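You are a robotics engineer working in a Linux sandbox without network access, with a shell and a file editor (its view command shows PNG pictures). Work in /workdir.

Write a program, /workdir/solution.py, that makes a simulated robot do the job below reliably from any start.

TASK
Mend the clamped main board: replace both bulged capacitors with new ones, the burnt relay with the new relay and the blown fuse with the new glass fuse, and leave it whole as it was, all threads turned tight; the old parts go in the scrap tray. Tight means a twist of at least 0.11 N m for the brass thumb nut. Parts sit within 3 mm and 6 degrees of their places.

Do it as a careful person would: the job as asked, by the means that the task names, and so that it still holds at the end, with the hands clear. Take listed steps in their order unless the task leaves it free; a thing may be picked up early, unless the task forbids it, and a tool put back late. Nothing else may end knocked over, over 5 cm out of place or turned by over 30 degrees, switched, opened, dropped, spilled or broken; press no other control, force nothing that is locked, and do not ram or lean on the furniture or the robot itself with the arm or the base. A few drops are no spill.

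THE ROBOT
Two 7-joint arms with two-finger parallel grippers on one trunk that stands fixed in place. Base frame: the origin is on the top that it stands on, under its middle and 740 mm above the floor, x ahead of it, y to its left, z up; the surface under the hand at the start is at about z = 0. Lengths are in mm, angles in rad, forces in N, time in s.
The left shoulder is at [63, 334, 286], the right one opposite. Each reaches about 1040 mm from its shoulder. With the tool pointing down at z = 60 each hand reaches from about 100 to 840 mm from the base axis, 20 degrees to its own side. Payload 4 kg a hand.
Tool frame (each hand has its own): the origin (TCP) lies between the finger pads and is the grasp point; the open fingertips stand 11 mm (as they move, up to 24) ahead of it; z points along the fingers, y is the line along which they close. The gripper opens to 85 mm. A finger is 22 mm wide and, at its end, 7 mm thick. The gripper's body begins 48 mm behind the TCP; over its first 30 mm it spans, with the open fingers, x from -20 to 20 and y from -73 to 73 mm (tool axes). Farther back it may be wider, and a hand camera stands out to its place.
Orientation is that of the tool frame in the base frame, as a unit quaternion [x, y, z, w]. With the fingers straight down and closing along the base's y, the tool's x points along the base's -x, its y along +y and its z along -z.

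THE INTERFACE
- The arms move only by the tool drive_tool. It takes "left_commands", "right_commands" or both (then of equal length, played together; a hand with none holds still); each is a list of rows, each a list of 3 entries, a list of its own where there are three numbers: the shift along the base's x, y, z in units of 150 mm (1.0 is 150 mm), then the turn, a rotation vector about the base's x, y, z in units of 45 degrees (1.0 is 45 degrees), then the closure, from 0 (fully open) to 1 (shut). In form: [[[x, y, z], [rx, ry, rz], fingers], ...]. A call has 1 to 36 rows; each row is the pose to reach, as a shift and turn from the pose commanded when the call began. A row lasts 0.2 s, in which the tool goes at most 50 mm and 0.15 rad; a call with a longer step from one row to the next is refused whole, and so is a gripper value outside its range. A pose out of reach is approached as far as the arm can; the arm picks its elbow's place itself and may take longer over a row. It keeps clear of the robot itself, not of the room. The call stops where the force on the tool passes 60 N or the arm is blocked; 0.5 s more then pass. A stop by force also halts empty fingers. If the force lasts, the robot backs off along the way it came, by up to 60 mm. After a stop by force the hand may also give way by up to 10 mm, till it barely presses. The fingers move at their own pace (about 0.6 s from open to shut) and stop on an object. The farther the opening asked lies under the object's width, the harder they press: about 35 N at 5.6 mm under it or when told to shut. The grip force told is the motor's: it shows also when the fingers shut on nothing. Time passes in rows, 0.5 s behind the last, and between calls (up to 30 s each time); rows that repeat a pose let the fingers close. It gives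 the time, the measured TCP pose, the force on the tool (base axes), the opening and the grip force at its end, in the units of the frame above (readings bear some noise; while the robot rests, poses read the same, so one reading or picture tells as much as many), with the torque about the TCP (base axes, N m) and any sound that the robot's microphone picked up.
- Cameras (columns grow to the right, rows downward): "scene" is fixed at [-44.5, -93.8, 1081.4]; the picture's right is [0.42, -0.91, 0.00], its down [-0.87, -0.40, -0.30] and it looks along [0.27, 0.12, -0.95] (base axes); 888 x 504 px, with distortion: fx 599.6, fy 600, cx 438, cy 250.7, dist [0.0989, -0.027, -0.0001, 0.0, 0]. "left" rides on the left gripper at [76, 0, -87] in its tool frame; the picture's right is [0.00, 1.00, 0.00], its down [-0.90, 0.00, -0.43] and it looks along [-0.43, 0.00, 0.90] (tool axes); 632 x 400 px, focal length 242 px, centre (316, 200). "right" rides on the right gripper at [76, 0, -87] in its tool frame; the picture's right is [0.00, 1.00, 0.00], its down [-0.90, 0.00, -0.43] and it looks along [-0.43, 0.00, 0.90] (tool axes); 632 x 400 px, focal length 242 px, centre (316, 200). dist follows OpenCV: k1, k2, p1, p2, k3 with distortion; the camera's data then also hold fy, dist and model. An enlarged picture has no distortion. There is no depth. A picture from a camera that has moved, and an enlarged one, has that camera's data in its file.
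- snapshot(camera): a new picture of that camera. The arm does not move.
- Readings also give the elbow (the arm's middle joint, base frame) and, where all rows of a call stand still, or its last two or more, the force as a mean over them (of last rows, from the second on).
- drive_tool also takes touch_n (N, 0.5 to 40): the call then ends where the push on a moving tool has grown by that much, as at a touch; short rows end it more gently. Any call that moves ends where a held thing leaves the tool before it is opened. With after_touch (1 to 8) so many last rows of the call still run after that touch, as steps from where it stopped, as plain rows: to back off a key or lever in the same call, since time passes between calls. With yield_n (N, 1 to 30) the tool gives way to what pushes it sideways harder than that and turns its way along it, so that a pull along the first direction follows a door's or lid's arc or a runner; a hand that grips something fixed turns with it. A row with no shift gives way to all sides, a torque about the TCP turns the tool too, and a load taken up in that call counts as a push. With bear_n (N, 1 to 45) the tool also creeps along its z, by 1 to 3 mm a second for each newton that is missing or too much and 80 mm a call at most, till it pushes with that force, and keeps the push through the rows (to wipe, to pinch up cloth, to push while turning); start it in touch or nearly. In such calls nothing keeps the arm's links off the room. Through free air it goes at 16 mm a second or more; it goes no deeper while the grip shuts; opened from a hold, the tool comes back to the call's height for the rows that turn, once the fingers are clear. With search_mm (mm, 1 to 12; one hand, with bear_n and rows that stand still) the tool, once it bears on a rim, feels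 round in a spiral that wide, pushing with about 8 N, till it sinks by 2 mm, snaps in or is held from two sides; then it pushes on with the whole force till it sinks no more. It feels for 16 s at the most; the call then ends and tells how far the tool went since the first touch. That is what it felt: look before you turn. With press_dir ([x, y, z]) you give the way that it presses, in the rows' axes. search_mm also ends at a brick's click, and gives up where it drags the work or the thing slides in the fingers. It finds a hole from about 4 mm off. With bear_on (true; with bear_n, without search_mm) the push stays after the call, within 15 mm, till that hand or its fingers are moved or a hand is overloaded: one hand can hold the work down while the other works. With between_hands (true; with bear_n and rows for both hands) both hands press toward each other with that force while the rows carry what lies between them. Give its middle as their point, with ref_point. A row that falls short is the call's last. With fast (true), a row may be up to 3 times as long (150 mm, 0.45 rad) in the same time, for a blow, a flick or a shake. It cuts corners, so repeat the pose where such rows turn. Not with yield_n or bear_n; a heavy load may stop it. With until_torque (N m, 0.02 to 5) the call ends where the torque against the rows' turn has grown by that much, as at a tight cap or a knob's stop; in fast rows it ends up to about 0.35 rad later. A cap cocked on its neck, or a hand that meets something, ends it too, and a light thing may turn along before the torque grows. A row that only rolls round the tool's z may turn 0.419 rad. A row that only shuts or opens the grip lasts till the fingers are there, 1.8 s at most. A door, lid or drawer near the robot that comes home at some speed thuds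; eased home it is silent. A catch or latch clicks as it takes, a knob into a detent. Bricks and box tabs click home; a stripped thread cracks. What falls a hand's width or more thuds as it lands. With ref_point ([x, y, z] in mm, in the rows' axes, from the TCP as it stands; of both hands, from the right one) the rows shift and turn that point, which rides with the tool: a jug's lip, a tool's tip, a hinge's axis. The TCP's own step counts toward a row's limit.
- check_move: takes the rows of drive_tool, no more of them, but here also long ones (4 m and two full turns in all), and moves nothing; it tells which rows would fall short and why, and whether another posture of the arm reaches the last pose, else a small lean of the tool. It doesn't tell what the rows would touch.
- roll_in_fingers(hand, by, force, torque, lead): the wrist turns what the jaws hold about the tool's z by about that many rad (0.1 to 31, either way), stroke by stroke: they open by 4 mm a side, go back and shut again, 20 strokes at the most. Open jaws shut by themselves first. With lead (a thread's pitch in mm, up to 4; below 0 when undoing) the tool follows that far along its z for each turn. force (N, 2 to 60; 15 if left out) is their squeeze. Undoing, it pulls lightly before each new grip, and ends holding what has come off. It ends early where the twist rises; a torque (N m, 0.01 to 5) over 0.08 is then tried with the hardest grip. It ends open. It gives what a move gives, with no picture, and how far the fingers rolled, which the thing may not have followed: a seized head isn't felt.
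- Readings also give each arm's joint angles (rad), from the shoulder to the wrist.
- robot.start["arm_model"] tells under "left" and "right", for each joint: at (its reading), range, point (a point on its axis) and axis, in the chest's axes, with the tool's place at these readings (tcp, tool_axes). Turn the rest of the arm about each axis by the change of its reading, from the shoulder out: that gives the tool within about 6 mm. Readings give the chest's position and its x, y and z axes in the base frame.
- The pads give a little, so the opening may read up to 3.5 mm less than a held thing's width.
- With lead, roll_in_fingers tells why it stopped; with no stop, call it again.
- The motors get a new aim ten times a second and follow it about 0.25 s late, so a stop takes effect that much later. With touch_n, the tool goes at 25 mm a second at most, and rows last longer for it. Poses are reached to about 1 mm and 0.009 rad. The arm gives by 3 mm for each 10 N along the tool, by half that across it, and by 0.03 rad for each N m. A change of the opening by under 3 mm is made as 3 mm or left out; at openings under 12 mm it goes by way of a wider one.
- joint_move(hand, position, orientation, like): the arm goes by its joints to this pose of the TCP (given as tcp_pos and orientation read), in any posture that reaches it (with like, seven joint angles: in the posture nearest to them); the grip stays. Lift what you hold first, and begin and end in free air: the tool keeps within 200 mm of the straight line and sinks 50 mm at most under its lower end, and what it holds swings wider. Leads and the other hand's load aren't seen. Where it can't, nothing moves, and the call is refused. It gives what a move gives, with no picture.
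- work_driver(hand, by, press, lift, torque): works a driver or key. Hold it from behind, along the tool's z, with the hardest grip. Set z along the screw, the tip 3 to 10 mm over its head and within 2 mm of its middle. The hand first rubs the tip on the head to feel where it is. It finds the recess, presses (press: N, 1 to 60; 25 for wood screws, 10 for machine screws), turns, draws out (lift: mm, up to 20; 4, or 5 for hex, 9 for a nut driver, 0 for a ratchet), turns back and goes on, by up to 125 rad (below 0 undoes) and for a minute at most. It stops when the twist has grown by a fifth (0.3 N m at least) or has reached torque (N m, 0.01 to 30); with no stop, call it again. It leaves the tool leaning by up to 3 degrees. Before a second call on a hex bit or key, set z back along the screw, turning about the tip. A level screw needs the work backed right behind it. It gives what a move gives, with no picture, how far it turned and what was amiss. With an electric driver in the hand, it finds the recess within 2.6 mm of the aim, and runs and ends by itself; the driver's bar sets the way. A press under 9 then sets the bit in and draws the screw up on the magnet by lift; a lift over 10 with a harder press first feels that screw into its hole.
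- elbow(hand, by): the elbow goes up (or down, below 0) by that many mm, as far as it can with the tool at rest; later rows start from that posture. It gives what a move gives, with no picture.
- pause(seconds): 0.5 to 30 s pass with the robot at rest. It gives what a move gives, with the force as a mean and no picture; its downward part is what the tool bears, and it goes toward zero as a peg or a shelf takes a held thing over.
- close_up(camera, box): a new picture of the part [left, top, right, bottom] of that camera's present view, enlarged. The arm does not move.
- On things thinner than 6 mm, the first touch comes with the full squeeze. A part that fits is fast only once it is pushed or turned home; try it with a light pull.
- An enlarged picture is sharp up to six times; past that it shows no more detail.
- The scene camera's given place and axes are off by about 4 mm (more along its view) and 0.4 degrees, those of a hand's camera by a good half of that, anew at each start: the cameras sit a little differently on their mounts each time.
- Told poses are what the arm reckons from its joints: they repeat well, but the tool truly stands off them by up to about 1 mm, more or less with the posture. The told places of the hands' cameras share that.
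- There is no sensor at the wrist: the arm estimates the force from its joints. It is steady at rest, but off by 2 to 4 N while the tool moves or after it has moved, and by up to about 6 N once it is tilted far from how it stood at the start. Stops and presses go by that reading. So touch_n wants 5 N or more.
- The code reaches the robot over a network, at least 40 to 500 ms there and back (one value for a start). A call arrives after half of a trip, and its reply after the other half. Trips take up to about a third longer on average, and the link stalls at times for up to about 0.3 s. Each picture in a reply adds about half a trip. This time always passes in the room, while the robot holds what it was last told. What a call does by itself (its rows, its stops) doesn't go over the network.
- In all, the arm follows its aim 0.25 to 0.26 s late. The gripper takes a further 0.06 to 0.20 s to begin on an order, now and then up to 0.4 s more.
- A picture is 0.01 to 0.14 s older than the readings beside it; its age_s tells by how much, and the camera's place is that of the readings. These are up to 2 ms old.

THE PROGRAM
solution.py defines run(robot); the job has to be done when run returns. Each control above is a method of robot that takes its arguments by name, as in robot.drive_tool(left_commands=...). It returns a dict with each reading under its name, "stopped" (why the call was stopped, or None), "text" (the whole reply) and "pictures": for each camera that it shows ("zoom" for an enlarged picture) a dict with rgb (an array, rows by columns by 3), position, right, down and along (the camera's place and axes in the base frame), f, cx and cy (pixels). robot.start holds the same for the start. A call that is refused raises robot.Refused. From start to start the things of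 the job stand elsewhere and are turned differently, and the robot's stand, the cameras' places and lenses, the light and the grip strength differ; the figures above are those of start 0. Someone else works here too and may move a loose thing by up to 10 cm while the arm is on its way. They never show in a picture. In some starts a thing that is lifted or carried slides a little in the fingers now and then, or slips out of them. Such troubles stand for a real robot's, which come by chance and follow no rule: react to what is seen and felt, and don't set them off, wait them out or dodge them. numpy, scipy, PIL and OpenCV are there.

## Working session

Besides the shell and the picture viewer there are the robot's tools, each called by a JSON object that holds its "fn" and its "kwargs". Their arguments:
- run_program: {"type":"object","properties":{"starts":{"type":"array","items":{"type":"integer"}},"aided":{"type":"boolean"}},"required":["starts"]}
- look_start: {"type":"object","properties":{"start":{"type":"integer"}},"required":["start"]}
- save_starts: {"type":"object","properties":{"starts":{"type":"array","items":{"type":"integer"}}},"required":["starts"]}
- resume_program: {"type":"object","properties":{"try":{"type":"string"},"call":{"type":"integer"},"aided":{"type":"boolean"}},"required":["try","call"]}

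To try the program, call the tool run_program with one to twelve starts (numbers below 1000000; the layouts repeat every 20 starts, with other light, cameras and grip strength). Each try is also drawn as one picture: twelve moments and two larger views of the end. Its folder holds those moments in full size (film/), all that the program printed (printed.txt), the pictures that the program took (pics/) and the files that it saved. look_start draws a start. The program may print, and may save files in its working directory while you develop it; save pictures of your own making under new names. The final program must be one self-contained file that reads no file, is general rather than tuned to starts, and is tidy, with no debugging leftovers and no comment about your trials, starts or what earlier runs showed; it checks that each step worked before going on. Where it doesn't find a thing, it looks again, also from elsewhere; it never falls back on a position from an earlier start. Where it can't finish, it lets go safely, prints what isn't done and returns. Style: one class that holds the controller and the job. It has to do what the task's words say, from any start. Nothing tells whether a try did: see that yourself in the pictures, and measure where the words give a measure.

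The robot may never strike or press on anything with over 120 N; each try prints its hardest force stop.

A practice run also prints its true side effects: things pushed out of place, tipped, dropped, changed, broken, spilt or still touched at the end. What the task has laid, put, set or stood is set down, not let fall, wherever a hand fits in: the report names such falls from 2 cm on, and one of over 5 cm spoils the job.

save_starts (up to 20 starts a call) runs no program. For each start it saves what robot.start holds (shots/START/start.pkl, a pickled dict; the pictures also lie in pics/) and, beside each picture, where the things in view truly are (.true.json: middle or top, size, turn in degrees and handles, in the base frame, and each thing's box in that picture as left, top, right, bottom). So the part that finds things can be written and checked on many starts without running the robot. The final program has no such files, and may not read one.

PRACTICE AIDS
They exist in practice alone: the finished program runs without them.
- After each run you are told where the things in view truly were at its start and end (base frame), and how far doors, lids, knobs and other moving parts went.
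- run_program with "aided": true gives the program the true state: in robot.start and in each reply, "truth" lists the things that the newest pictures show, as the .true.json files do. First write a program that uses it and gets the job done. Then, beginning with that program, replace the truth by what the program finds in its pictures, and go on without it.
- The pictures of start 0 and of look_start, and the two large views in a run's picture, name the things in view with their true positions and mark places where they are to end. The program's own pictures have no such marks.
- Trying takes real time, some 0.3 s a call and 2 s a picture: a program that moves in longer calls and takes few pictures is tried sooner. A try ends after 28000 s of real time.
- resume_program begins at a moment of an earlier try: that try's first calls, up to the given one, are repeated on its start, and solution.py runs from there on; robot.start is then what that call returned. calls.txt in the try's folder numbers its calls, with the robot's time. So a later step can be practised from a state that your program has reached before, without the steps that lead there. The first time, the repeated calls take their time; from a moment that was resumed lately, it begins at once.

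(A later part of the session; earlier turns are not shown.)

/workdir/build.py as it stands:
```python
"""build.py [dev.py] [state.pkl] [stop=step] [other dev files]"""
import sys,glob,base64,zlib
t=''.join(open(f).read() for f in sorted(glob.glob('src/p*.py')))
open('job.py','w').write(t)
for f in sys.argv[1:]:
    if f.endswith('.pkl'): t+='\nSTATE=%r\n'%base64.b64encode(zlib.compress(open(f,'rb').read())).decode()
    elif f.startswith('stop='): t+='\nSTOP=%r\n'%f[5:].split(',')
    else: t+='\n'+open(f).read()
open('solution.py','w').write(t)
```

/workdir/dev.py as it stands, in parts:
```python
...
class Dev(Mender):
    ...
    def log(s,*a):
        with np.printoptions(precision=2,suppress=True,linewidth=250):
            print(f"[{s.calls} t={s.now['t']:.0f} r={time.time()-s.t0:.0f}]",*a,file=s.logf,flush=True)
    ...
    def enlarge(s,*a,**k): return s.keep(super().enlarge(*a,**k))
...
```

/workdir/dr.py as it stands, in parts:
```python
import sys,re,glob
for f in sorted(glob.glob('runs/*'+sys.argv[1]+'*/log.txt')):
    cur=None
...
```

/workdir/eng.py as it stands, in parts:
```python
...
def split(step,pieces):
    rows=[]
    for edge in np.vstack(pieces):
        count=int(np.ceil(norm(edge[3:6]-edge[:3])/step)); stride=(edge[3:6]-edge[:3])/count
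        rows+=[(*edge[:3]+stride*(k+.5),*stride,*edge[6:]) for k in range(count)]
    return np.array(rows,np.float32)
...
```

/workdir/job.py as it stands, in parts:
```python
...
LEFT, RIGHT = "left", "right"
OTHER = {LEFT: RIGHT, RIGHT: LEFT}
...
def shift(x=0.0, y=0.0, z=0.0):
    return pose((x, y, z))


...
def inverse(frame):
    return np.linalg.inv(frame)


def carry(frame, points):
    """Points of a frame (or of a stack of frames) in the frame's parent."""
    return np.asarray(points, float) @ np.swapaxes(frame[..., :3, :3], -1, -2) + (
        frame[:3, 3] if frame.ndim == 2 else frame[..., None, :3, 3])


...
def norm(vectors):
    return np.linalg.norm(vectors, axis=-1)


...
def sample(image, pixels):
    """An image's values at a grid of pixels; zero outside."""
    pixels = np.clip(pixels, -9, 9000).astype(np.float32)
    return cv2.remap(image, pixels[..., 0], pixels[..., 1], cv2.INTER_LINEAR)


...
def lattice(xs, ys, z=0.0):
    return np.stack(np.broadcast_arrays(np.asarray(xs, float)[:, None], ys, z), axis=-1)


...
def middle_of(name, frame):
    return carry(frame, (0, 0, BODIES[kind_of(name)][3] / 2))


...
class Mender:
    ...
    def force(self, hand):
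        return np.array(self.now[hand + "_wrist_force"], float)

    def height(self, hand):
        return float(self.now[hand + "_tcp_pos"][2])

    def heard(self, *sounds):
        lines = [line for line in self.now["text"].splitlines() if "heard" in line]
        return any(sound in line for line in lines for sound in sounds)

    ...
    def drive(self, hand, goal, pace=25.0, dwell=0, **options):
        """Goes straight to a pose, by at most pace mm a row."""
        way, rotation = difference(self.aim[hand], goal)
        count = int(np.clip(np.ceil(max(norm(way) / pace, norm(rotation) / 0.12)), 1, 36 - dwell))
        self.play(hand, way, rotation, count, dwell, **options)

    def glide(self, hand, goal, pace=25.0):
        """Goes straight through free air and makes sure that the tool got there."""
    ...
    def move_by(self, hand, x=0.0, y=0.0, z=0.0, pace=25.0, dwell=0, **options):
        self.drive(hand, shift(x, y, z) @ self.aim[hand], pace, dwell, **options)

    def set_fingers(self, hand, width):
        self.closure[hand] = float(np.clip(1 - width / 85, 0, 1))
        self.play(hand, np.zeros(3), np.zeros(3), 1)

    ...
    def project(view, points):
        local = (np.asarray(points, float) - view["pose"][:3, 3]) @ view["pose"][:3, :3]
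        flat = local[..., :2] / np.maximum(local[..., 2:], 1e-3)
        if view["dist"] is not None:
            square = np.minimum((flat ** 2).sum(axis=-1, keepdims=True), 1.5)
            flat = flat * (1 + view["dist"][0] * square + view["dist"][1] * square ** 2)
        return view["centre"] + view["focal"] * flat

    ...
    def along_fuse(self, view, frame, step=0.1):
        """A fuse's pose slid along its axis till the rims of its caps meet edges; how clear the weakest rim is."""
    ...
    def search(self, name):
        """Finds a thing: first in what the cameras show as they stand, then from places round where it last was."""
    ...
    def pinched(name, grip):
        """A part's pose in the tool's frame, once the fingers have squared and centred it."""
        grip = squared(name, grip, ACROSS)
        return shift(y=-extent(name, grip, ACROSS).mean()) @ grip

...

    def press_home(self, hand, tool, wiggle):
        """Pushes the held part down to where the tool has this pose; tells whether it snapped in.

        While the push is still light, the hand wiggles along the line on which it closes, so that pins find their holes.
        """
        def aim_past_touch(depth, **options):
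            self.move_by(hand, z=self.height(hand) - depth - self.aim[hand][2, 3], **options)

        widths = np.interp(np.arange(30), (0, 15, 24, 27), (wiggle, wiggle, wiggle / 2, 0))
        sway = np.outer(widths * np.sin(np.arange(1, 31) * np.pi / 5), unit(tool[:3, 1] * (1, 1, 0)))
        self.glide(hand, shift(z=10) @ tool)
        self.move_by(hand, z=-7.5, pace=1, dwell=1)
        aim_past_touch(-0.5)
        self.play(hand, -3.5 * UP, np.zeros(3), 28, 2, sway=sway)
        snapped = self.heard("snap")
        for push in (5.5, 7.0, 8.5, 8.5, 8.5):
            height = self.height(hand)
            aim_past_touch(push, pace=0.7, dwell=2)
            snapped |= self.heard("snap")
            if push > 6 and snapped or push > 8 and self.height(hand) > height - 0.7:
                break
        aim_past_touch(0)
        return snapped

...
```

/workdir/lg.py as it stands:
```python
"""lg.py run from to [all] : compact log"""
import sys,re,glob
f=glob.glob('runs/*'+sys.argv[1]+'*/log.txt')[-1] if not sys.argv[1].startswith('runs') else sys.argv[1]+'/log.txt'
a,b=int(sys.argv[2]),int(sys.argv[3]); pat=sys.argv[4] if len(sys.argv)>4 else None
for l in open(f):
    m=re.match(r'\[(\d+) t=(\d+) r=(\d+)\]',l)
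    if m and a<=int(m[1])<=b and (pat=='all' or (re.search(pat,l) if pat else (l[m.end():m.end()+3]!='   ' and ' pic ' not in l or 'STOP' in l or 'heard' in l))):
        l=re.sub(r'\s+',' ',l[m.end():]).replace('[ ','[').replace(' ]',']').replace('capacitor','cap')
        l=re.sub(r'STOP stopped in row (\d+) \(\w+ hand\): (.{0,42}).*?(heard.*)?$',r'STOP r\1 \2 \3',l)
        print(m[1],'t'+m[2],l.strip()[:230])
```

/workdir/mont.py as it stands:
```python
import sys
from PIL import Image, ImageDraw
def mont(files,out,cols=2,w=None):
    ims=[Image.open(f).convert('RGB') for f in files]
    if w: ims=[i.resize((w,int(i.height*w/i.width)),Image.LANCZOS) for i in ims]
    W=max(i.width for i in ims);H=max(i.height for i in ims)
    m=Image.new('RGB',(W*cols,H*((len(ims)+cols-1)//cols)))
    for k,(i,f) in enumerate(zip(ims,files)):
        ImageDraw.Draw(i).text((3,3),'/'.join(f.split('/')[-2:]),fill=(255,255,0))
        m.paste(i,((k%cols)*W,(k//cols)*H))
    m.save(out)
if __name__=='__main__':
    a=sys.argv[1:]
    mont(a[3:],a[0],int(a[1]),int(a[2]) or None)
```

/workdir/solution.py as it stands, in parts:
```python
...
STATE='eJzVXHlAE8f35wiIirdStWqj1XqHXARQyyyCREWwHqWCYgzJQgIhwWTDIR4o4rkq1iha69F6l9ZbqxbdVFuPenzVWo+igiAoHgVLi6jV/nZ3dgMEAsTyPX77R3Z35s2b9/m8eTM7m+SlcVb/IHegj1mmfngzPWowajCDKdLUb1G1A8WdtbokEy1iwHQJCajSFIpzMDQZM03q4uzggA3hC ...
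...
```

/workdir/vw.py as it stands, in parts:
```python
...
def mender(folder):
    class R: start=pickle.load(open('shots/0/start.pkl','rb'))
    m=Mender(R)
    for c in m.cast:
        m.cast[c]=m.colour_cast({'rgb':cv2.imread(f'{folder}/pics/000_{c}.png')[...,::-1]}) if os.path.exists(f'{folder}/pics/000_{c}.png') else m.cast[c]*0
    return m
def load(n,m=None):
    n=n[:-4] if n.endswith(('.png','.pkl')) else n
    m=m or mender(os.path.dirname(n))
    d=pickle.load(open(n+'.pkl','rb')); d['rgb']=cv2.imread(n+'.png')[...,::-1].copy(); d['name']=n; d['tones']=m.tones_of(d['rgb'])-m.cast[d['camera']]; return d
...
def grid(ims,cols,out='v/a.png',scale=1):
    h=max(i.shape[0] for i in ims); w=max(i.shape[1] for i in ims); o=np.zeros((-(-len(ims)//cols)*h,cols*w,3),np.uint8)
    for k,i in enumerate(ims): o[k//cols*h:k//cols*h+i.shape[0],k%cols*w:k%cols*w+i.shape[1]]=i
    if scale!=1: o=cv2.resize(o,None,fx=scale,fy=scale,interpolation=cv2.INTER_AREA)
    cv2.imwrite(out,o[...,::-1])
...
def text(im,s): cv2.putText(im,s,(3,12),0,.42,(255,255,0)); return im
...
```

```bash
cd /workdir && cat > k3.py <<'EOF'
from vw import *
import re,sys
C={0:(240,30),1:(290,130),2:(190,80),3:(240,80),4:(240,30),5:(290,30),6:(290,80),7:(290,180),8:(240,30),9:(190,30),10:(240,30),11:(240,80),12:(190,80),13:(240,30),14:(290,30),15:(190,130),16:(240,30),17:(290,80),18:(290,130),19:(290,80)}
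def vec(t): return np.array([float(x) for x in t.split()])
for R in sorted(glob.glob('runs/0[12][0-9]_start*')):
    if not os.path.exists(R+'/log.txt'): continue
    L=open(R+'/log.txt').read().splitlines(); c=np.array(C[int(R.split('start')[1])%20]); seat=np.array([c[0]-49,c[1],46])
    if not any('press_home/clip_in' in l for l in L) or R[5:8]<sys.argv[1]: continue
    m=mender(R); out=[]; pic=None; lastclose=None; old=None; n=0
    def grip(pic):
        v=load(R+'/'+pic,m); h=v['camera']; name,g=v['held'][h]; T=v['tool'][h]
        F=m.along_fuse(v,T@m.pinched(name,g))[0]; G=inverse(T)@F
        return h,T[:3,:3]@middle_of(name,G),v
    for i,l in enumerate(L):
        x=re.search(r'pic (v\d+_measure_hold_(blown|new)_fuse)',l)
        if x:
            pic=x[1]
            if x[2]=='blown' and old is None and lastclose is not None:
                h,o,v=grip(pic); old=lastclose+o-seat; out.append(f"old {h[0]} {'+' if o[1]>0 else '-'} y{old[1]:5.1f} x{old[0]:4.1f} est{(middle_of('fuse',v['bias'][h]@v['seats']['blown fuse'])-seat)[1]:5.1f}|")
        x=re.search(r'close_on \[([^\]]*)\]',l)
        if x: lastclose=vec(x[1])
        x=re.search(r'd [lr] 30 press_home/clip_in \[([^\]]*)\]',l)
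        if x and n<4:
            n+=1; h,o,v=grip(pic); p=vec(x[1])+o-seat; j=i; s=False
            while 'press_home' in L[j]: s|='snap' in L[j]; z=vec(re.search(r'clip_in \[([^\]]*)\]',L[j])[1])[2]; j+=1
            out.append(f"{h[0]}{'+' if o[1]>0 else '-'} y{p[1]:5.1f} x{p[0]:4.1f} z{z:.1f} {'OK' if s else 'no'}|")
    print(R[5:].replace('_start',' '),*out)
EOF
OMP_NUM_THREADS=1 python3 k3.py 010 2>&1 | cut -c1-190
```

```text
015 221
016 301 old l + y  0.2 x-0.2 est  0.3|
016 307 old l + y -0.6 x-0.1 est -0.7|
018 408 old l + y -0.9 x 0.2 est -1.1| l+ y -1.1 x 0.3 z66.1 OK|
018 409 old l + y  0.5 x 0.0 est  0.8| l+ y  0.5 x-0.0 z67.6 no| l+ y  0.4 x-0.0 z65.4 OK|
018 413 old l + y -1.0 x 0.1 est -0.8| l+ y -0.6 x-0.1 z66.2 OK|
018 415 old l + y  0.1 x-0.1 est  0.6| l+ y  0.1 x 0.0 z67.5 OK|
018 416 old l + y -0.6 x-0.2 est -0.1| l+ y -0.5 x 0.0 z66.0 OK|
018 419 old l + y -0.1 x 0.1 est -0.3| l+ y -0.0 x-0.1 z66.2 OK|
019 420 old l + y  0.4 x 0.6 est  0.2| l+ y -0.3 x 0.7 z66.5 OK|
019 421 old l + y -0.3 x 0.1 est  0.3| l+ y  0.0 x-0.2 z66.0 OK|
019 422 old l + y -0.5 x-0.1 est -0.5| l+ y -0.8 x-0.1 z65.8 OK|
019 423 old l + y -0.3 x-0.3 est  0.4| l+ y  0.0 x 0.2 z66.2 OK|
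019 424 old l + y -0.3 x 0.2 est  0.5| l+ y  0.1 x-0.2 z67.1 OK|
019 425 old l + y  0.5 x-0.0 est  0.7| l+ y  0.3 x 0.2 z66.0 OK|
019 426 old l + y  0.4 x-0.6 est  0.5| l+ y  0.0 x-0.2 z67.3 OK|
019 427 old l + y -0.6 x-0.4 est -0.4| l+ y -0.3 x-0.1 z67.0 OK|
019 430 old l + y -0.8 x 0.3 est -0.7| l+ y -0.9 x 0.6 z65.8 OK|
019 438 old l + y  0.5 x 0.0 est -0.2| l+ y  0.3 x 0.1 z66.2 OK|
020 440 old l + y  0.9 x 0.9 est  1.1| l+ y  0.7 x 0.8 z65.5 OK|
020 442 old l + y  0.5 x-0.1 est  0.2| l+ y  0.5 x 0.2 z66.3 OK|
020 443 old l + y -0.2 x-0.3 est  0.1| l+ y -0.5 x-0.1 z65.8 OK|
020 444 old l + y -1.0 x 0.2 est -0.1| l+ y -0.8 x-0.5 z73.7 OK|
020 445 old l + y -0.4 x 0.2 est -0.2| l+ y  0.1 x-0.1 z66.5 OK|
020 446 old l + y -0.7 x 0.3 est -0.7| l+ y -0.8 x 0.6 z63.8 OK|
020 447 old l + y -1.0 x-0.6 est -1.0| l+ y -0.8 x-0.7 z67.5 OK|
025 460 old l + y -0.7 x-0.2 est -0.2| l+ y -0.8 x-0.3 z66.2 OK|
025 461 old l + y -0.8 x-0.2 est -0.8| l+ y -1.2 x-0.1 z66.3 OK|
025 462 old l + y  0.3 x-0.2 est  0.4| l+ y  0.1 x-0.2 z65.8 OK|
025 463 old l + y  0.4 x 0.3 est -0.2| l+ y -0.7 x 0.4 z66.8 OK|
025 464 old l + y -0.3 x-0.6 est  0.4| l+ y -0.4 x-0.3 z67.2 OK|
025 465 old l + y -0.1 x 0.4 est -0.1| l+ y -0.5 x 0.3 z66.6 no| l+ y -0.5 x 0.5 z66.9 no| l+ y  0.5 x 0.5 z64.6 OK|
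025 466 old l + y -1.0 x-0.1 est -0.0| l+ y  0.1 x-0.1 z65.9 OK|
025 467 old l + y  0.2 x-0.1 est  0.2| l+ y  0.2 x-0.2 z67.0 OK|
025 468 old l + y -0.2 x 0.0 est -0.0| l+ y  0.2 x 0.0 z68.1 no| l+ y -0.4 x 0.2 z67.8 no| l+ y  0.4 x-0.1 z68.0 no| l+ y -1.4 x-0.1 z65.6 OK|
025 469 old l + y -0.2 x-0.4 est -0.1| l+ y -0.4 x 0.0 z66.3 OK|
025 470 old l + y -0.0 x-0.4 est  0.8| l+ y  0.0 x-0.2 z68.0 no| l+ y -0.2 x-0.1 z68.0 no| l+ y  1.5 x 0.0 z68.0 no| l+ y -0.0 x-0.3 z67.6 no|
025 471 old l + y -0.6 x-0.4 est -0.9| l+ y -1.2 x 0.0 z66.0 OK|
```

```bash
cd /workdir && cat > k1.py <<'EOF'

def press(s,hand,tool,plan):
    s.glide(hand, shift(z=10) @ tool)
    s.move_by(hand, z=-7.5, pace=1, dwell=1)
    o=[f"y0 {s.tool(hand)[1,3]:.1f}"]; snapped=False
    for push,aside in plan:
        s.drive(hand, shift(0,aside,s.height(hand)-push-tool[2,3])@tool, pace=0.5, dwell=2)
        snapped=s.heard('snap')
        o.append(f"({aside} y{s.tool(hand)[1,3]:.1f} z{s.height(hand):.1f} F{s.force(hand)[2]:.0f}"+'*'*snapped+')')
        if snapped: break
    s.drive(hand,s.tool(hand))
    return snapped,' '.join(o)
def run(robot):
    s=Dev(robot,pickle.loads(zlib.decompress(base64.b64decode(STATE))))
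    s.now.update({k:v for k,v in robot.start.items() if k!='pictures'})
    s.aim={h:s.tool(h) for h in OTHER}; s.closure[LEFT]=1.0
    s.things.pop('new fuse',None)
    tool=s.tool(LEFT); tool[:3,3]=(191,20.4,66.7)
    plan=[(3,0),(5.5,0),(5.5,0),(5.5,-1.5),(5.5,1.5),(5.5,-3),(5.5,3),(5.5,-4.5),(5.5,4.5),(7,0)]
    for dy in (0,0.6,-0.6,1.2,-1.2,1.8,-1.8,2.5,-2.5):
        r=press(s,LEFT,shift(y=dy)@tool,plan)
        print(dy,*r)
        if not r[0]:
            s.move_by(LEFT,z=14,pace=3.5); r=press(s,LEFT,tool,plan); print('   again',*r)
            if not r[0]: break
        s.set_fingers(LEFT,15); s.move_by(LEFT,z=14); s.drive(LEFT,tool,pace=5); s.set_fingers(LEFT,0)
        s.move_by(LEFT,z=14,pace=3.5)
EOF
python3 build.py dev.py runs/025_start470/state_510.pkl k1.py
```

```text
(no output)
```

{"fn": "resume_program", "kwargs": {"try": "025_start470", "call": 531}}

```text
start 470: the program ran to its end; ended at 1358 s after 134 calls; force stops 0; side effects: mb fuse is still touched; picture: runs/028_start470/film.png
truly, at the start (base frame, mm): shield cover middle [240.0, 30.0, 60.0], turned -90.0 degrees; filter capacitor middle [312.0, -290.0, 11.0], turned -105.0 degrees; filter capacitor middle [123.0, -100.0, 11.0], turned 81.0 degrees; relay middle [409.0, -68.0, 7.0], turned 176.0 degrees; glass fuse middle [194.0, -230.0, 31.0], turned -90.0 degrees; brass thumb nut middle [240.0, 119.0, 90.0], turned -90.0 degrees; brass thumb nut middle [240.0, -59.0, 90.0], turned -90.0 degrees; blown fuse middle [191.0, 30.0, 46.0], turned -90.0 degrees; scrap top [370.0, 280.0, 4.0], turned -90.0 degrees; main board leaflet middle [558.0, -33.0, 133.0], turned -93.0 degrees; scrap tray middle [370.0, 280.0, 14.0], turned -90.0 degrees; lock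 ring middle [430.0, 465.0, 6.0], turned -90.0 degrees; six-pole ring middle [285.0, 470.0, 21.0], turned -90.0 degrees; magnet sleeve middle [430.0, 540.0, 15.0], turned -90.0 degrees; button board middle [361.0, 580.0, 28.0], turned -90.0 degrees; purity ring middle [285.0, 540.0, 21.0], turned -90.0 degrees
truly, at the end (base frame, mm): shield cover middle [439.0, -420.0, 24.0], turned -90.0 degrees; filter capacitor middle [240.0, 84.0, 52.0], turned -90.0 degrees; filter capacitor middle [240.0, 48.0, 52.0], turned -90.0 degrees; filter capacitor middle [240.0, 12.0, 52.0], turned -90.0 degrees; relay middle [240.0, -24.0, 45.0], turned -90.0 degrees; glass fuse middle [191.0, 29.0, 48.0], turned 90.0 degrees; brass thumb nut middle [201.0, 240.0, 7.0], turned 139.0 degrees; brass thumb nut middle [140.0, 90.0, 7.0], turned -172.0 degrees; bulged capacitor middle [330.0, 258.0, 15.0], turned 0.0 degrees; bulged capacitor middle [399.0, 270.0, 15.0], turned 82.0 degrees; burnt relay middle [373.0, 303.0, 11.0], turned 19.0 degrees; blown fuse middle [327.0, 305.0, 7.0], turned 0.0 degrees; scrap top [370.0, 280.0, 4.0], turned -90.0 degrees; scrap tray middle [370.0, 280.0, 14.0], turned -90.0 degrees; main board leaflet middle [558.0, -33.0, 133.0], turned -93.0 degrees
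0 True y0 20.1 (0 y20.1 z70.1 F5) (0 y20.0 z69.1 F10) (0 y20.4 z68.1 F10) (-1.5 y20.3 z68.0 F13) (1.5 y20.4 z68.0 F12) (-3 y20.2 z67.9 F14) (3 y20.4 z67.9 F12) (-4.5 y20.1 z67.7 F14) (4.5 y20.6 z67.7 F12) (0 y20.4 z65.5 F11*)
0.6 True y0 20.9 (0 y20.7 z70.1 F6) (0 y20.6 z67.1 F6*)
-0.6 True y0 19.4 (0 y19.3 z69.9 F4) (0 y19.4 z69.1 F10) (0 y19.2 z66.6 F6*)
1.2 True y0 21.5 (0 y21.2 z69.6 F7) (0 y20.6 z66.7 F5*)
-1.2 False y0 19.1 (0 y18.9 z69.3 F5) (0 y18.9 z68.6 F11) (0 y19.0 z67.5 F12) (-1.5 y18.9 z67.5 F13) (1.5 y19.0 z67.5 F12) (-3 y18.8 z67.4 F13) (3 y19.1 z67.4 F11) (-4.5 y18.7 z67.2 F13) (4.5 y19.1 z67.3 F11) (0 y18.9 z67.1 F17)
   again True y0 20.1 (0 y19.6 z67.9 F2) (0 y19.6 z67.0 F11) (0 y19.6 z67.0 F11) (-1.5 y19.5 z66.9 F11) (1.5 y19.7 z67.0 F10) (-3 y19.5 z66.8 F11) (3 y19.8 z66.9 F10) (-4.5 y19.5 z66.6 F12) (4.5 y20.0 z66.6 F10) (0 y20.4 z64.6 F12*)
1.8 False y0 22.0 (0 y21.9 z70.2 F6) (0 y21.6 z68.4 F10) (0 y21.6 z68.3 F12) (-1.5 y21.5 z68.3 F13) (1.5 y21.7 z68.3 F12) (-3 y21.4 z68.2 F14) (3 y21.8 z68.3 F12) (-4.5 y21.3 z68.0 F14) (4.5 y21.7 z68.1 F12) (0 y21.5 z68.0 F18)
   again True y0 20.0 (0 y19.7 z68.7 F3) (0 y19.7 z67.7 F9) (0 y19.8 z67.2 F11) (-1.5 y19.3 z65.9 F10*)
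-1.8 False y0 18.1 (0 y18.1 z71.2 F5) (0 y18.2 z70.1 F9) (0 y18.2 z69.6 F11) (-1.5 y18.3 z68.7 F12) (1.5 y18.4 z68.7 F12) (-3 y18.2 z68.6 F13) (3 y18.5 z68.6 F11) (-4.5 y18.1 z68.4 F13) (4.5 y18.5 z68.5 F11) (0 y18.3 z68.3 F17)
   again False y0 20.4 (0 y20.2 z69.1 F4) (0 y19.9 z68.3 F10) (0 y19.9 z68.3 F13) (-1.5 y19.8 z68.2 F13) (1.5 y19.9 z68.2 F13) (-3 y19.7 z68.1 F13) (3 y20.0 z68.2 F12) (-4.5 y19.5 z67.9 F14) (4.5 y20.0 z68.0 F12) (0 y19.8 z67.9 F18)
```

```bash
cd /workdir && python3 lg.py 028_start470 500 530 all | cut -c1-120; python3 lg.py 025_start470 352 470 "plug_in|holes|hold second" | cut -c1-130 | head -50
```

```text
511 t1089 d l 2 [190.4 20.6 77.1] F [0.3 -0.5 -0.9] Tz 0.0 op 6.1
512 t1092 d l 9 [191. 20.1 70.4] F [0.3 -0.9 1.8] Tz -0.02 op 6.1
513 t1094 d l 6 [191. 20.1 70.1] F [0.3 -0.2 5.2] Tz -0.01 op 6.1
514 t1096 d l 8 [190.8 20. 69.1] F [-0.1 0.6 10.1] Tz -0.03 op 6.1
515 t1097 d l 4 [190.8 20.4 68.1] F [0.2 0.4 9.8] Tz 0.05 op 6.1
516 t1099 d l 6 [190.8 20.3 68.] F [0.4 3.4 13.2] Tz 0.07 op 6.1
517 t1102 d l 9 [190.8 20.4 68.] F [0.2 -2.2 12.4] Tz 0.08 op 6.1
518 t1104 d l 11 [190.8 20.2 67.9] F [0.4 6.7 13.6] Tz 0.09 op 6.1
519 t1108 d l 15 [190.8 20.4 67.9] F [1.5 -3.6 12.5] Tz 0.09 op 6.1
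520 t1112 d l 17 [190.8 20.1 67.7] F [1. 9.9 14.] Tz 0.09 op 6.1
521 t1117 d l 21 [190.7 20.6 67.7] F [2.9 -7.7 11.5] Tz 0.09 op 6.1
522 t1120 d l 12 [190.8 20.4 65.5] F [0.3 0.6 11.1] Tz 0.08 op 6.1 heard: snap
523 t1120 d l 1 [190.8 20.4 65.5] F [0.3 -0.8 -0.9] Tz 0.06 op 6.1
524 t1122 d l 1 set_fingers [190.8 20.4 65.5] F [0.2 -0.6 -1.4] Tz 0.06 op 14.8
525 t1122 d l 1 [191. 20.8 79.8] F [-0.3 -0.5 -1.4] Tz -0.1 op 14.8
526 t1124 d l 3 [190.4 20.5 66.8] F [0. -0.4 -0.9] Tz 0.04 op 14.8
527 t1125 d l 1 set_fingers [190.9 20. 66.9] F [0.2 -0.1 -1.3] Tz 0.01 op 6.1
528 t1126 d l 4 [191.3 20.5 80.8] F [1. -0.2 -1.6] Tz 0.0 op 6.1 heard: pop
529 t1127 d l 1 [190.3 21.1 77.] F [0.6 -0.5 -1.7] Tz 0.02 op 6.1
530 t1129 d l 9 [190.9 20.9 70.4] F [0.5 -0.2 1.8] Tz 0.01 op 6.1
360 t770 hold second new cap mid [-16.65 0.1 14.09] d [0.14 0.1 -0.27] [-1.69 0.07 0.96] 0.35
367 t788 hold second new cap mid [-16.62 0.37 14.5] d [0.03 0.27 0.41] [-0.85 -0.91 -0.31] 0.37
376 t799 hold second new cap mid [0.95 0.87 22.9] d [0.55 0.87 -1.04] [0.37 1.03 -0.81] 0.36
380 t809 j r 0 approach/plug_in [131.6 -100.2 207.7] F [0.3 1.2 -2.] Tz -0.09 op 22.0
381 t812 j r 0 approach/plug_in [162.7 -71.6 223.1] F [1.4 0.3 -0.9] Tz 0.0 op 22.0
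382 t817 j r 0 approach/plug_in [241.7 11.1 133.5] F [-1.3 2.9 -0.8] Tz 0.16 op 22.0
383 t817 hold second new cap mid [3.03 -0.37 22.64] d [2.08 -1.24 -0.25] [0.24 -0.14 0.29] 0.3
384 t817 pic v092_find_holes_second_new_cap
384 t817 holes [240.41 10.85 35.5] [0. 0. 0.]
385 t819 d r 1 plug_in/fit [240.3 13. 133.3] F [-0.3 2.4 -0.8] Tz 0.09 op 22.0
386 t821 d r 2 press_home/plug_in [240.9 14.3 87.6] F [-1.7 1. -0.8] Tz -0.03 op 22.0
387 t823 d r 9 press_home/plug_in [240.9 14.2 82.8] F [-1.1 -0.1 5.7] Tz -0.01 op 22.0
388 t825 d r 1 press_home/plug_in [240.4 14.2 83.6] F [0.7 2. -0.2] Tz -0.01 op 22.0
389 t831 d r 30 press_home/plug_in [240. 14.1 82.7] F [-0.9 2. 5.4] Tz -0.08 op 22.0
390 t833 d r 6 press_home/plug_in [240.2 14.2 82.4] F [-0.7 1.2 9.6] Tz -0.06 op 22.0
391 t835 d r 5 press_home/plug_in [240.5 14.4 80.2] F [-1.3 -0.1 10.] Tz -0.03 op 22.0
392 t837 d r 8 press_home/plug_in [240.5 14.2 77.5] F [-1.9 -1. 14.] Tz -0.05 op 22.0 heard: snap
393 t838 d r 1 press_home/plug_in [240.5 14.2 77.5] F [-1.2 1.5 2.] Tz -0.03 op 22.0
395 t840 d r 3 release/plug_in [240.3 13.5 132.9] F [0.3 0.3 -1.9] Tz -0.1 op 32.5
```

```bash
cd /workdir && cat > k1.py <<'EOF'

def run(robot):
    s=Dev(robot,pickle.loads(zlib.decompress(base64.b64decode(STATE))))
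    s.now.update({k:v for k,v in robot.start.items() if k!='pictures'})
    s.aim={h:s.tool(h) for h in OTHER}; s.closure[LEFT]=1.0
    s.things.pop('new fuse',None)
    tool=s.tool(LEFT); tool[:3,3]=(191,21,66.7)
    box=carry(s.board,[(-49+x,y,z) for x in(-10,10) for y in(-24,24) for z in(35,58)])
    for off in ((0,0,55),(0,0,25),(0,0,8),(0,0,4.5),(0,20,25),(0,30,40)):
        s.glide(LEFT,shift(*off)@tool); s.enlarge(LEFT,box,1)
    s.glide(LEFT,shift(0,0,55)@tool)
    s.glide(LEFT,shift(0,-40,55)@tool); s.enlarge(LEFT,box,1)
    s.glide(LEFT,shift(-30,0,55)@tool); s.enlarge(LEFT,box,1)
EOF
python3 build.py dev.py runs/025_start470/state_510.pkl k1.py
```

```text
(no output)
```

{"fn": "resume_program", "kwargs": {"try": "025_start470", "call": 531}}

```text
start 470: the program ran to its end; ended at 1099 s after 17 calls; force stops 0; side effects: mb fuse is still touched; picture: runs/029_start470/film.png
truly, at the start (base frame, mm): shield cover middle [240.0, 30.0, 60.0], turned -90.0 degrees; filter capacitor middle [312.0, -290.0, 11.0], turned -105.0 degrees; filter capacitor middle [123.0, -100.0, 11.0], turned 81.0 degrees; relay middle [409.0, -68.0, 7.0], turned 176.0 degrees; glass fuse middle [194.0, -230.0, 31.0], turned -90.0 degrees; brass thumb nut middle [240.0, 119.0, 90.0], turned -90.0 degrees; brass thumb nut middle [240.0, -59.0, 90.0], turned -90.0 degrees; blown fuse middle [191.0, 30.0, 46.0], turned -90.0 degrees; scrap top [370.0, 280.0, 4.0], turned -90.0 degrees; main board leaflet middle [558.0, -33.0, 133.0], turned -93.0 degrees; scrap tray middle [370.0, 280.0, 14.0], turned -90.0 degrees; lock ring middle [430.0, 465.0, 6.0], turned -90.0 degrees; six-pole ring middle [285.0, 470.0, 21.0], turned -90.0 degrees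; magnet sleeve middle [430.0, 540.0, 15.0], turned -90.0 degrees; button board middle [361.0, 580.0, 28.0], turned -90.0 degrees; purity ring middle [285.0, 540.0, 21.0], turned -90.0 degrees
truly, at the end (base frame, mm): shield cover middle [439.0, -420.0, 24.0], turned -90.0 degrees; filter capacitor middle [240.0, 84.0, 52.0], turned -90.0 degrees; filter capacitor middle [240.0, 48.0, 52.0], turned -90.0 degrees; filter capacitor middle [240.0, 12.0, 52.0], turned -90.0 degrees; relay middle [240.0, -24.0, 45.0], turned -90.0 degrees; glass fuse middle [161.0, 30.0, 102.0], turned 90.0 degrees; brass thumb nut middle [201.0, 240.0, 7.0], turned 139.0 degrees; brass thumb nut middle [140.0, 90.0, 7.0], turned -172.0 degrees; bulged capacitor middle [330.0, 258.0, 15.0], turned 0.0 degrees; bulged capacitor middle [399.0, 270.0, 15.0], turned 82.0 degrees; burnt relay middle [373.0, 303.0, 11.0], turned 19.0 degrees; blown fuse middle [327.0, 305.0, 7.0], turned 0.0 degrees; scrap top [370.0, 280.0, 4.0], turned -90.0 degrees; scrap tray middle [370.0, 280.0, 14.0], turned -90.0 degrees; main board leaflet middle [558.0, -33.0, 133.0], turned -93.0 degrees
```

```bash
cd /workdir && python3 mont.py v/a.png 3 440 runs/029_start470/v*.png
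```

```text
(no output)
```

View /workdir/v/a.png

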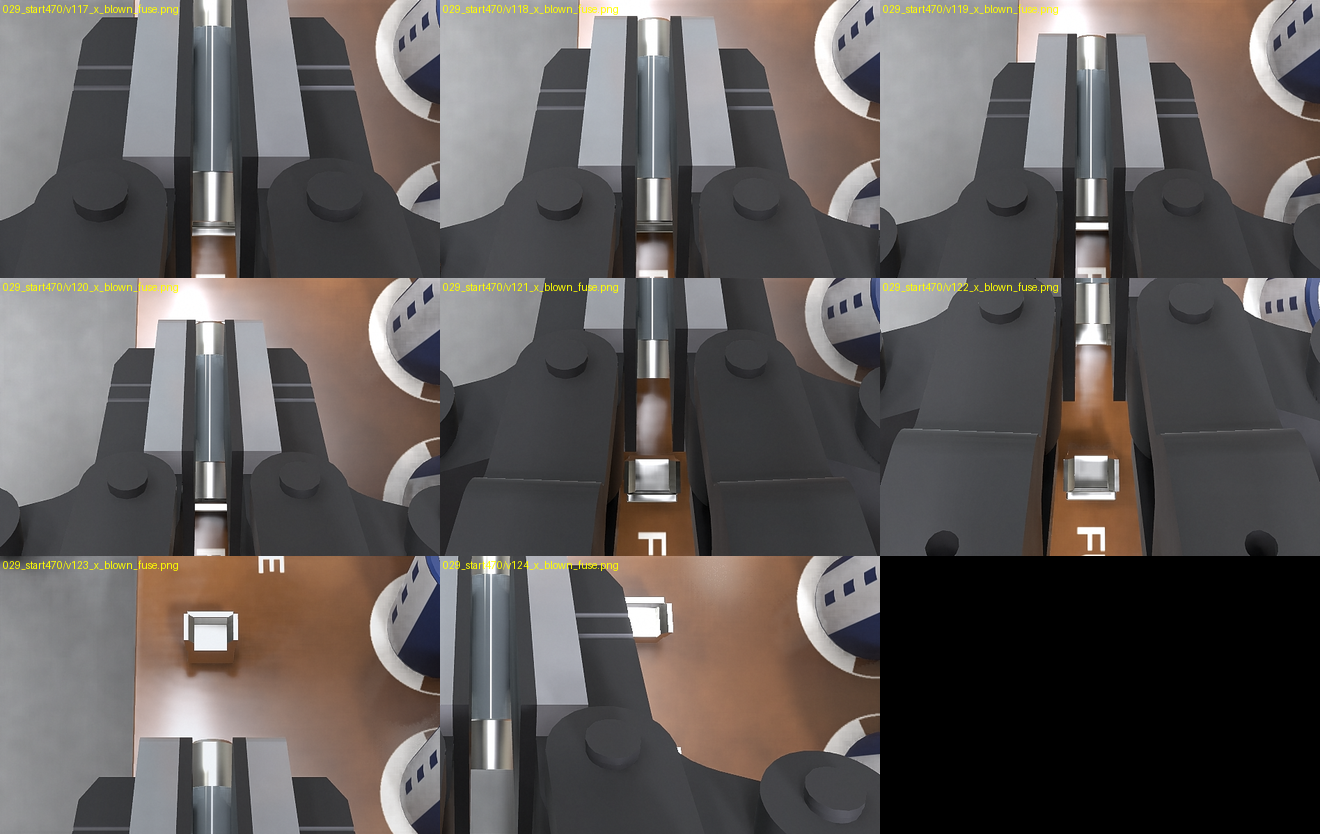

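```bash
cd /workdir && cat > k4.py <<'EOF'
from vw import *
import re,sys
def vec(t): return np.array([float(x) for x in t.split()])
D=[]
for R in sorted(glob.glob('runs/0[12][0-9]_start*')):
    if not os.path.exists(R+'/log.txt') or R[5:8]>'025': continue
    L=open(R+'/log.txt').read().splitlines()
    if not any('press_home/clip_in' in l for l in L): continue
    m=mender(R); n=0
    for i,l in enumerate(L):
        x=re.search(r'pic (v\d+_measure_hold_new_fuse)',l)
        if x: pic=x[1]
        if 'TROUBLE' in l: n=0
        x=re.search(r'd [lr] 9 press_home/clip_in \[([^\]]*)\]',l)
        if x and n<4:
            n+=1; v=load(R+'/'+pic,m); h=v['camera']; name,g=v['held'][h]; T=v['tool'][h]
            F=m.along_fuse(v,T@m.pinched(name,g))[0]; j=i; s=False
            while 'press_home' in L[j]: s|='snap' in L[j]; j+=1
            p=vec(re.search(r'clip_in \[([^\]]*)\]',L[i+2])[1])
            D.append(dict(run=R[5:].replace('_start',' '),n=n,v=v,F=F,touch=p,first=vec(x[1]),ok=s,seat=v['bias'][h]@v['seats']['blown fuse'],T=T))
pickle.dump(D,open('k4.pkl','wb'))
ims=[]
for d in D:
    mid=middle_of('fuse',d['seat']); B=shift(*mid[:2],46.2)
    im=sample(d['v']['rgb'],Mender.project(d['v'],carry(B,lattice(np.arange(-5,5,.1),np.arange(-12,-24,-.08)).swapaxes(0,1))))
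    im=np.clip(im*1.2,0,255).astype(np.uint8).copy()
    for y in (-16,-17,-18,-19): cv2.line(im,(0,int((-12-y)/.08)),(8,int((-12-y)/.08)),(0,255,0))
    ims.append(text(im,f"{d['run'][4:]}.{d['n']} {'' if d['ok'] else 'NO'}"))
grid(ims,12)
EOF
OMP_NUM_THREADS=1 python3 k4.py
```

```text
Traceback (most recent call last):
  File "/workdir/k4.py", line 19, in <module>
    p=vec(re.search(r'clip_in \[([^\]]*)\]',L[i+2])[1])
          ~~~~~~~~~~~~~~~~~~~~~~~~~~~~~~~~~~~~~~~~~^^^
TypeError: 'NoneType' object is not subscriptable
```

View /workdir/v/a.png

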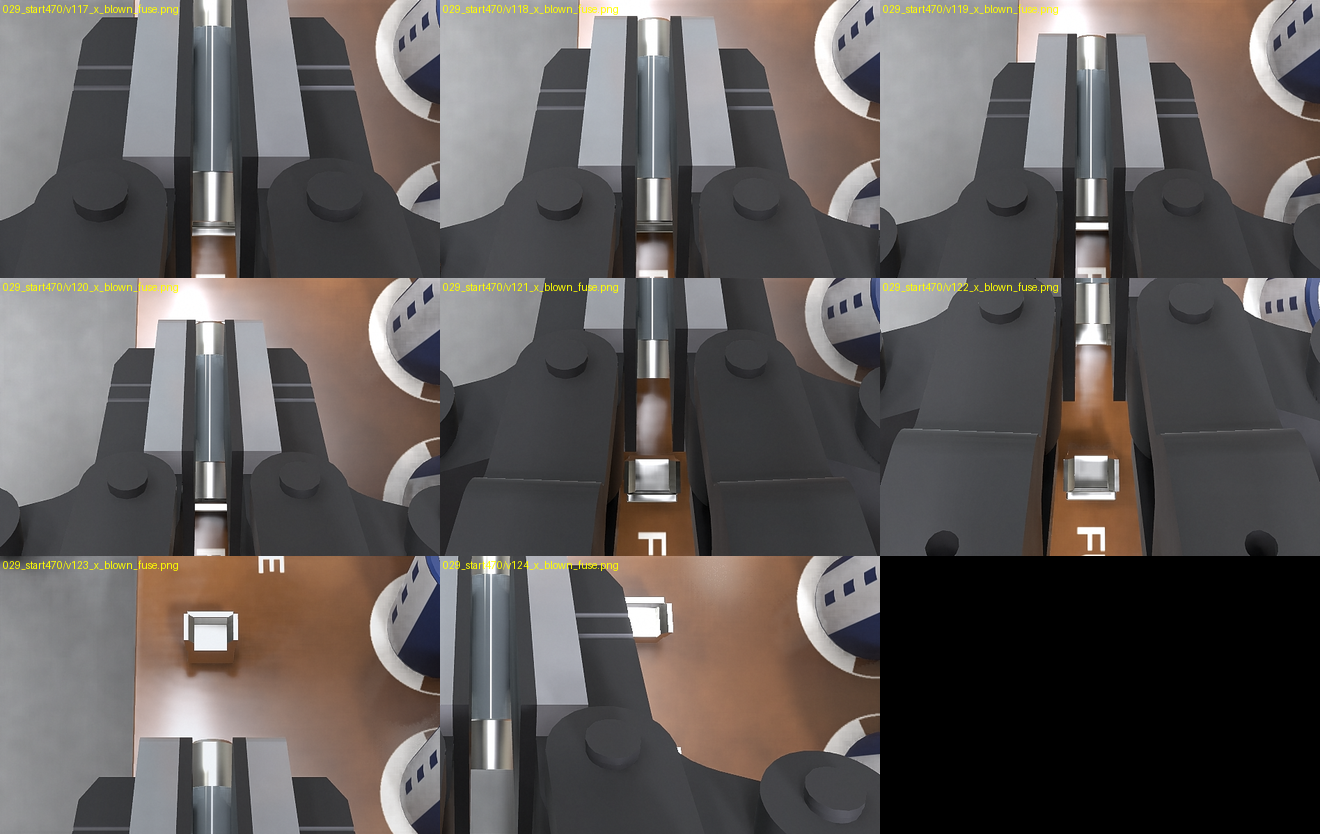

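```bash
cd /workdir && sed -i 's/            p=vec(re.search(r.clip_in.*L\[i+2\])\[1\])/            p=vec(re.search(r"\\] +d [lr] \\d+ \\S+ \\[([^\\]]*)\\]",L[min(i+2,j-1)])[1])/' k4.py && OMP_NUM_THREADS=1 python3 k4.py && echo ok
```

```text
ok
```

View /workdir/v/a.png

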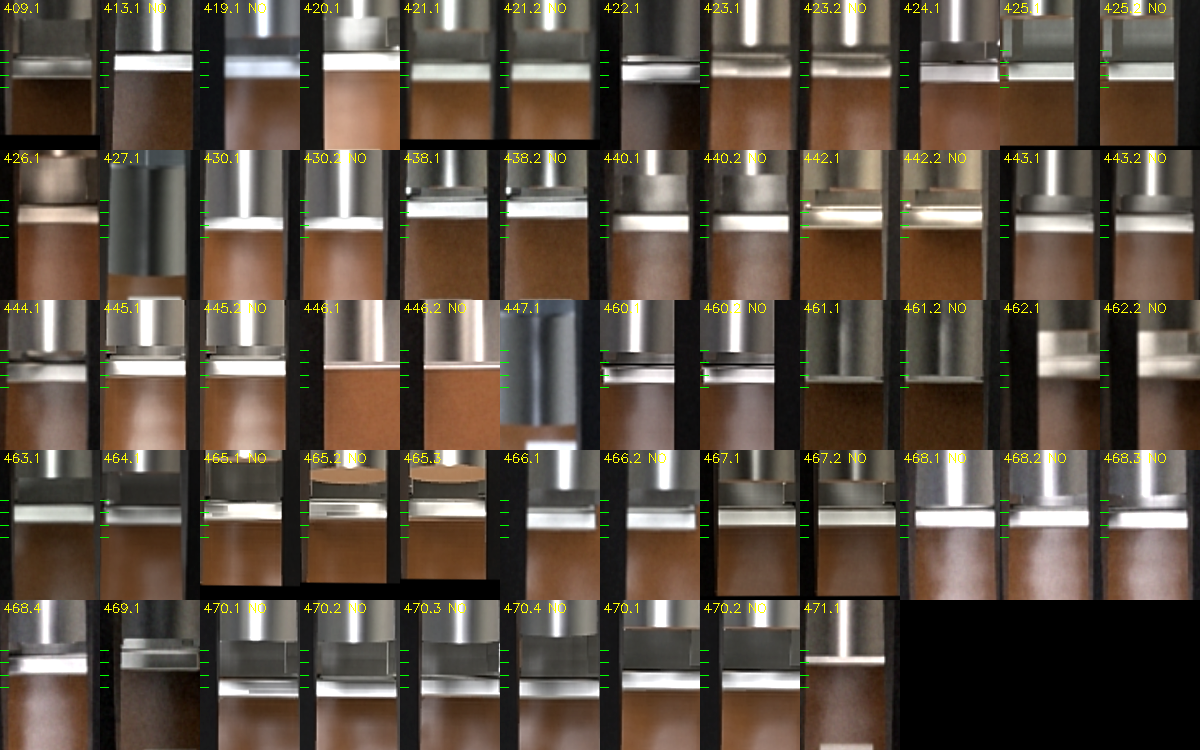

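```bash
cd /workdir && cat > k5.py <<'EOF'
from vw import *
D=pickle.load(open('k4.pkl','rb')); last=None; rows=[]
for d in D:
    if d['v']['name']==last: continue
    last=d['v']['name']; v=d['v']
    mid=middle_of('fuse',d['seat']); B=shift(*mid[:2],46.2); ys=np.arange(-14,-23,-.1)
    fm=middle_of('fuse',d['F']); eye=v['pose'][:3,3]; xc=eye[0]+(fm[0]-eye[0])*(eye[2]-46.2)/(eye[2]-fm[2])-mid[0]
    t=sample(v['tones'],Mender.project(v,carry(B,lattice(xc+np.arange(-2,2.1,.25),ys)))).mean(0)
    red=t[:,0]-t[:,1]; k=4
    ch=norm(t[2*k:]-t[:-2*k]); dr=red[2*k:]-red[:-2*k]; db=t[:-2*k,2]-t[2*k:,2]
    yy=ys[k:-k]
    yp=yy[np.argmax(dr+.3*db)]
    ye=(fm-d['T'][:3,3]+d['touch'])[1]-16-mid[1]; y1=(fm-d['T'][:3,3]+d['first'])[1]-16-mid[1]
    rows.append((ye-yp,f"{d['run']}.{d['n']} plate {yp:.1f} (red {yy[dr.argmax()]:.1f} {dr.max():.2f}, bright {yy[db.argmax()]:.1f} {db.max():.2f}) end {y1:.1f} {ye:.1f} gap {ye-yp:.1f} {'' if d['ok'] else 'NO'}"))
for r in sorted(rows): print(r[1])
EOF
OMP_NUM_THREADS=1 python3 k5.py; sed -n 1,30p src/p2_vision.py; sed -n 54,85p src/p2_vision.py
```

```text
025 468.4 plate -17.9 (red -18.1 0.25, bright -17.9 1.02) end -17.2 -17.4 gap 0.5 
025 471.1 plate -17.1 (red -17.2 0.34, bright -17.1 1.39) end -16.2 -16.3 gap 0.8 
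019 420.1 plate -17.6 (red -17.6 0.45, bright -17.5 0.99) end -16.5 -16.5 gap 1.1 
025 469.1 plate -17.5 (red -17.5 0.25, bright -17.7 0.79) end -16.2 -16.3 gap 1.2 
025 464.1 plate -18.0 (red -18.1 0.94, bright -18.0 1.28) end -16.5 -16.8 gap 1.2 
025 465.1 plate -17.6 (red -17.6 0.71, bright -22.5 4.32) end -16.2 -16.4 gap 1.2 NO
025 465.2 plate -17.7 (red -17.7 0.80, bright -22.5 4.22) end -16.2 -16.4 gap 1.3 NO
025 463.1 plate -17.9 (red -17.9 0.82, bright -17.8 1.64) end -16.6 -16.5 gap 1.4 
019 426.1 plate -17.9 (red -17.9 0.30, bright -17.8 0.93) end -16.6 -16.5 gap 1.4 
020 446.1 plate -17.6 (red -17.6 0.75, bright -17.7 0.75) end -16.0 -16.1 gap 1.5 
025 468.2 plate -18.1 (red -18.2 0.15, bright -17.9 0.81) end -16.0 -16.4 gap 1.7 NO
025 462.1 plate -18.1 (red -18.1 0.27, bright -18.1 1.11) end -16.2 -16.3 gap 1.8 
020 444.1 plate -18.5 (red -18.4 0.17, bright -18.5 0.85) end -16.5 -16.7 gap 1.8 
018 409.1 plate -18.3 (red -18.3 0.92, bright -22.5 3.52) end -16.3 -16.4 gap 1.9 
019 438.1 plate -17.5 (red -17.5 0.85, bright -17.4 1.54) end -15.4 -15.6 gap 1.9 
018 413.1 plate -17.7 (red -17.7 0.32, bright -17.7 1.42) end -15.8 -15.7 gap 2.0 NO
019 423.1 plate -18.3 (red -18.3 0.75, bright -18.2 1.15) end -16.1 -16.3 gap 2.0 
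020 443.1 plate -18.6 (red -18.7 0.37, bright -18.6 1.09) end -16.2 -16.6 gap 2.0 
025 467.1 plate -18.1 (red -18.1 0.64, bright -18.1 1.44) end -16.2 -16.0 gap 2.1 
019 424.1 plate -18.6 (red -18.6 0.71, bright -18.5 1.16) end -16.4 -16.5 gap 2.1 
020 440.1 plate -18.5 (red -18.5 0.25, bright -18.3 0.91) end -16.6 -16.4 gap 2.1 
025 465.3 plate -17.5 (red -17.5 0.89, bright -22.5 4.23) end -15.2 -15.4 gap 2.1 
025 460.1 plate -18.7 (red -18.7 0.22, bright -18.7 0.97) end -16.6 -16.6 gap 2.1 
019 430.1 plate -18.4 (red -18.4 0.64, bright -18.4 1.26) end -16.0 -16.2 gap 2.2 
025 461.1 plate -18.6 (red -18.6 1.03, bright -18.6 1.62) end -16.0 -16.4 gap 2.2 
019 425.1 plate -18.5 (red -18.5 0.87, bright -18.5 1.46) end -15.8 -16.3 gap 2.2 
019 422.1 plate -18.5 (red -18.6 0.23, bright -18.4 1.41) end -16.0 -16.3 gap 2.2 
025 468.1 plate -18.1 (red -18.3 0.20, bright -18.1 0.95) end -15.6 -15.8 gap 2.3 NO
019 421.1 plate -18.5 (red -18.5 0.89, bright -18.4 1.23) end -16.1 -16.2 gap 2.3 
018 419.1 plate -18.3 (red -18.3 0.67, bright -18.2 1.18) end -16.2 -16.0 gap 2.3 NO
025 470.1 plate -19.2 (red -19.2 0.83, bright -19.1 1.43) end -16.7 -16.9 gap 2.3 
020 445.1 plate -18.1 (red -18.1 0.44, bright -18.0 1.13) end -15.7 -15.7 gap 2.4 
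025 466.1 plate -18.4 (red -18.4 0.89, bright -18.3 1.31) end -16.2 -15.9 gap 2.5 
025 468.3 plate -18.2 (red -18.2 0.16, bright -18.1 0.87) end -15.5 -15.6 gap 2.6 NO
020 442.1 plate -18.3 (red -18.3 0.95, bright -18.2 1.54) end -15.3 -15.7 gap 2.6 
025 470.2 plate -19.8 (red -19.8 0.76, bright -19.8 1.41) end -16.7 -17.0 gap 2.8 NO
025 470.4 plate -19.8 (red -19.8 0.58, bright -19.8 1.02) end -16.7 -16.9 gap 2.9 NO
025 470.1 plate -19.8 (red -19.8 0.74, bright -19.8 1.27) end -16.7 -16.8 gap 3.0 NO
025 470.3 plate -19.6 (red -19.6 0.71, bright -19.6 1.23) end -14.9 -15.4 gap 4.2 NO
019 427.1 plate -22.0 (red -22.0 0.54, bright -15.2 0.02) end -15.8 -15.9 gap 6.1 
020 447.1 plate -22.0 (red -22.0 0.54, bright -18.6 0.04) end -15.9 -15.8 gap 6.2 

    # ---------------------------------------------------------------- pictures

    @staticmethod
    def told_camera(picture):
        axes = np.c_[picture["right"], picture["down"], picture["along"]]
        return pose(picture["position"], Rotation.from_matrix(axes).as_matrix())

    @staticmethod
    def tones_of(rgb):
        """log(red / green), log(blue / green) and log(green) of each pixel."""
        red, green, blue = np.log(blur(rgb.astype(np.float32), 0.8) + 6).transpose(2, 0, 1)
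        return np.dstack([red - green, blue - green, green])

    def colour_cast(self, picture):
        tones = self.tones_of(picture["rgb"])
        grey = (norm(tones[..., :2]) < 0.25) & (tones[..., 2] > 4) & (tones[..., 2] < 5.4)
        return np.float32([*np.median(tones[grey, :2], axis=0), 0])

    def view_of(self, camera, picture):
        told = self.told_camera(picture)
        return {"camera": camera, "rgb": picture["rgb"], "tones": self.tones_of(picture["rgb"]) - self.cast[camera],
                "told": told, "dist": picture.get("dist"),
                "pose": told @ self.mount_error.get(camera, np.eye(4)),
                "focal": np.array([picture["f"], picture.get("fy", picture["f"])], float),
                "centre": np.array([picture["cx"], picture["cy"]], float)}

    def look(self, camera):
        return self.view_of(camera, self.call("snapshot", camera=camera)["pictures"][camera])


    @staticmethod
    def rays(view, pixels):
        """The directions in which a camera sees some pixels."""
        flat = bent = (np.asarray(pixels, float) - view["centre"]) / view["focal"]
        for _ in range(0 if view["dist"] is None else 4):
            square = (flat ** 2).sum(axis=-1, keepdims=True)
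            flat = bent / (1 + view["dist"][0] * square + view["dist"][1] * square ** 2)
        return unit(np.concatenate([flat, np.ones_like(flat[..., :1])], axis=-1) @ view["pose"][:3, :3].T)

    @staticmethod
    def coloured(tones, colour):
        """How far, from 0 to 1, some tones show a colour."""
        hue, spread, faint, full, washed = COLOURS[colour]
        along, across = np.moveaxis(tones[..., :2] @ turn("z", hue)[:2, :2].astype(np.float32), -1, 0)
        along = along - (1.8 + spread / 8) * np.maximum(np.abs(across) - 0.03 - along * spread / 57, 0)
        along /= 1 - washed * np.clip((tones[..., 2] - 5.3) / 0.2, 0, 1)
        return np.clip((along - faint) / (full - faint), 0, 1)

    # ---------------------------------------------------------------- the board and the cameras

    def board_guesses(self, views, step=5.0):
        """Frames at which the views show the board's pattern, the likeliest first."""
        spots = lattice(np.arange(-100, 950, step), np.arange(-800, 800, step))
        local = lattice(np.arange(-220, 221, step), np.arange(-220, 221, step))
        plans = [np.max([sample(self.coloured(view["tones"], colour), self.project(view, spots + [0, 0, height]))
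                         for view in views], axis=0) for colour, height, _ in BOARD_PATTERN]
        found = []
        for heading in range(0, 360, 10):
            x, y, _ = np.moveaxis(carry(turn("z", -heading), local), -1, 0)
            scores = 0
            for plan, (_, _, patches) in zip(plans, BOARD_PATTERN):
```

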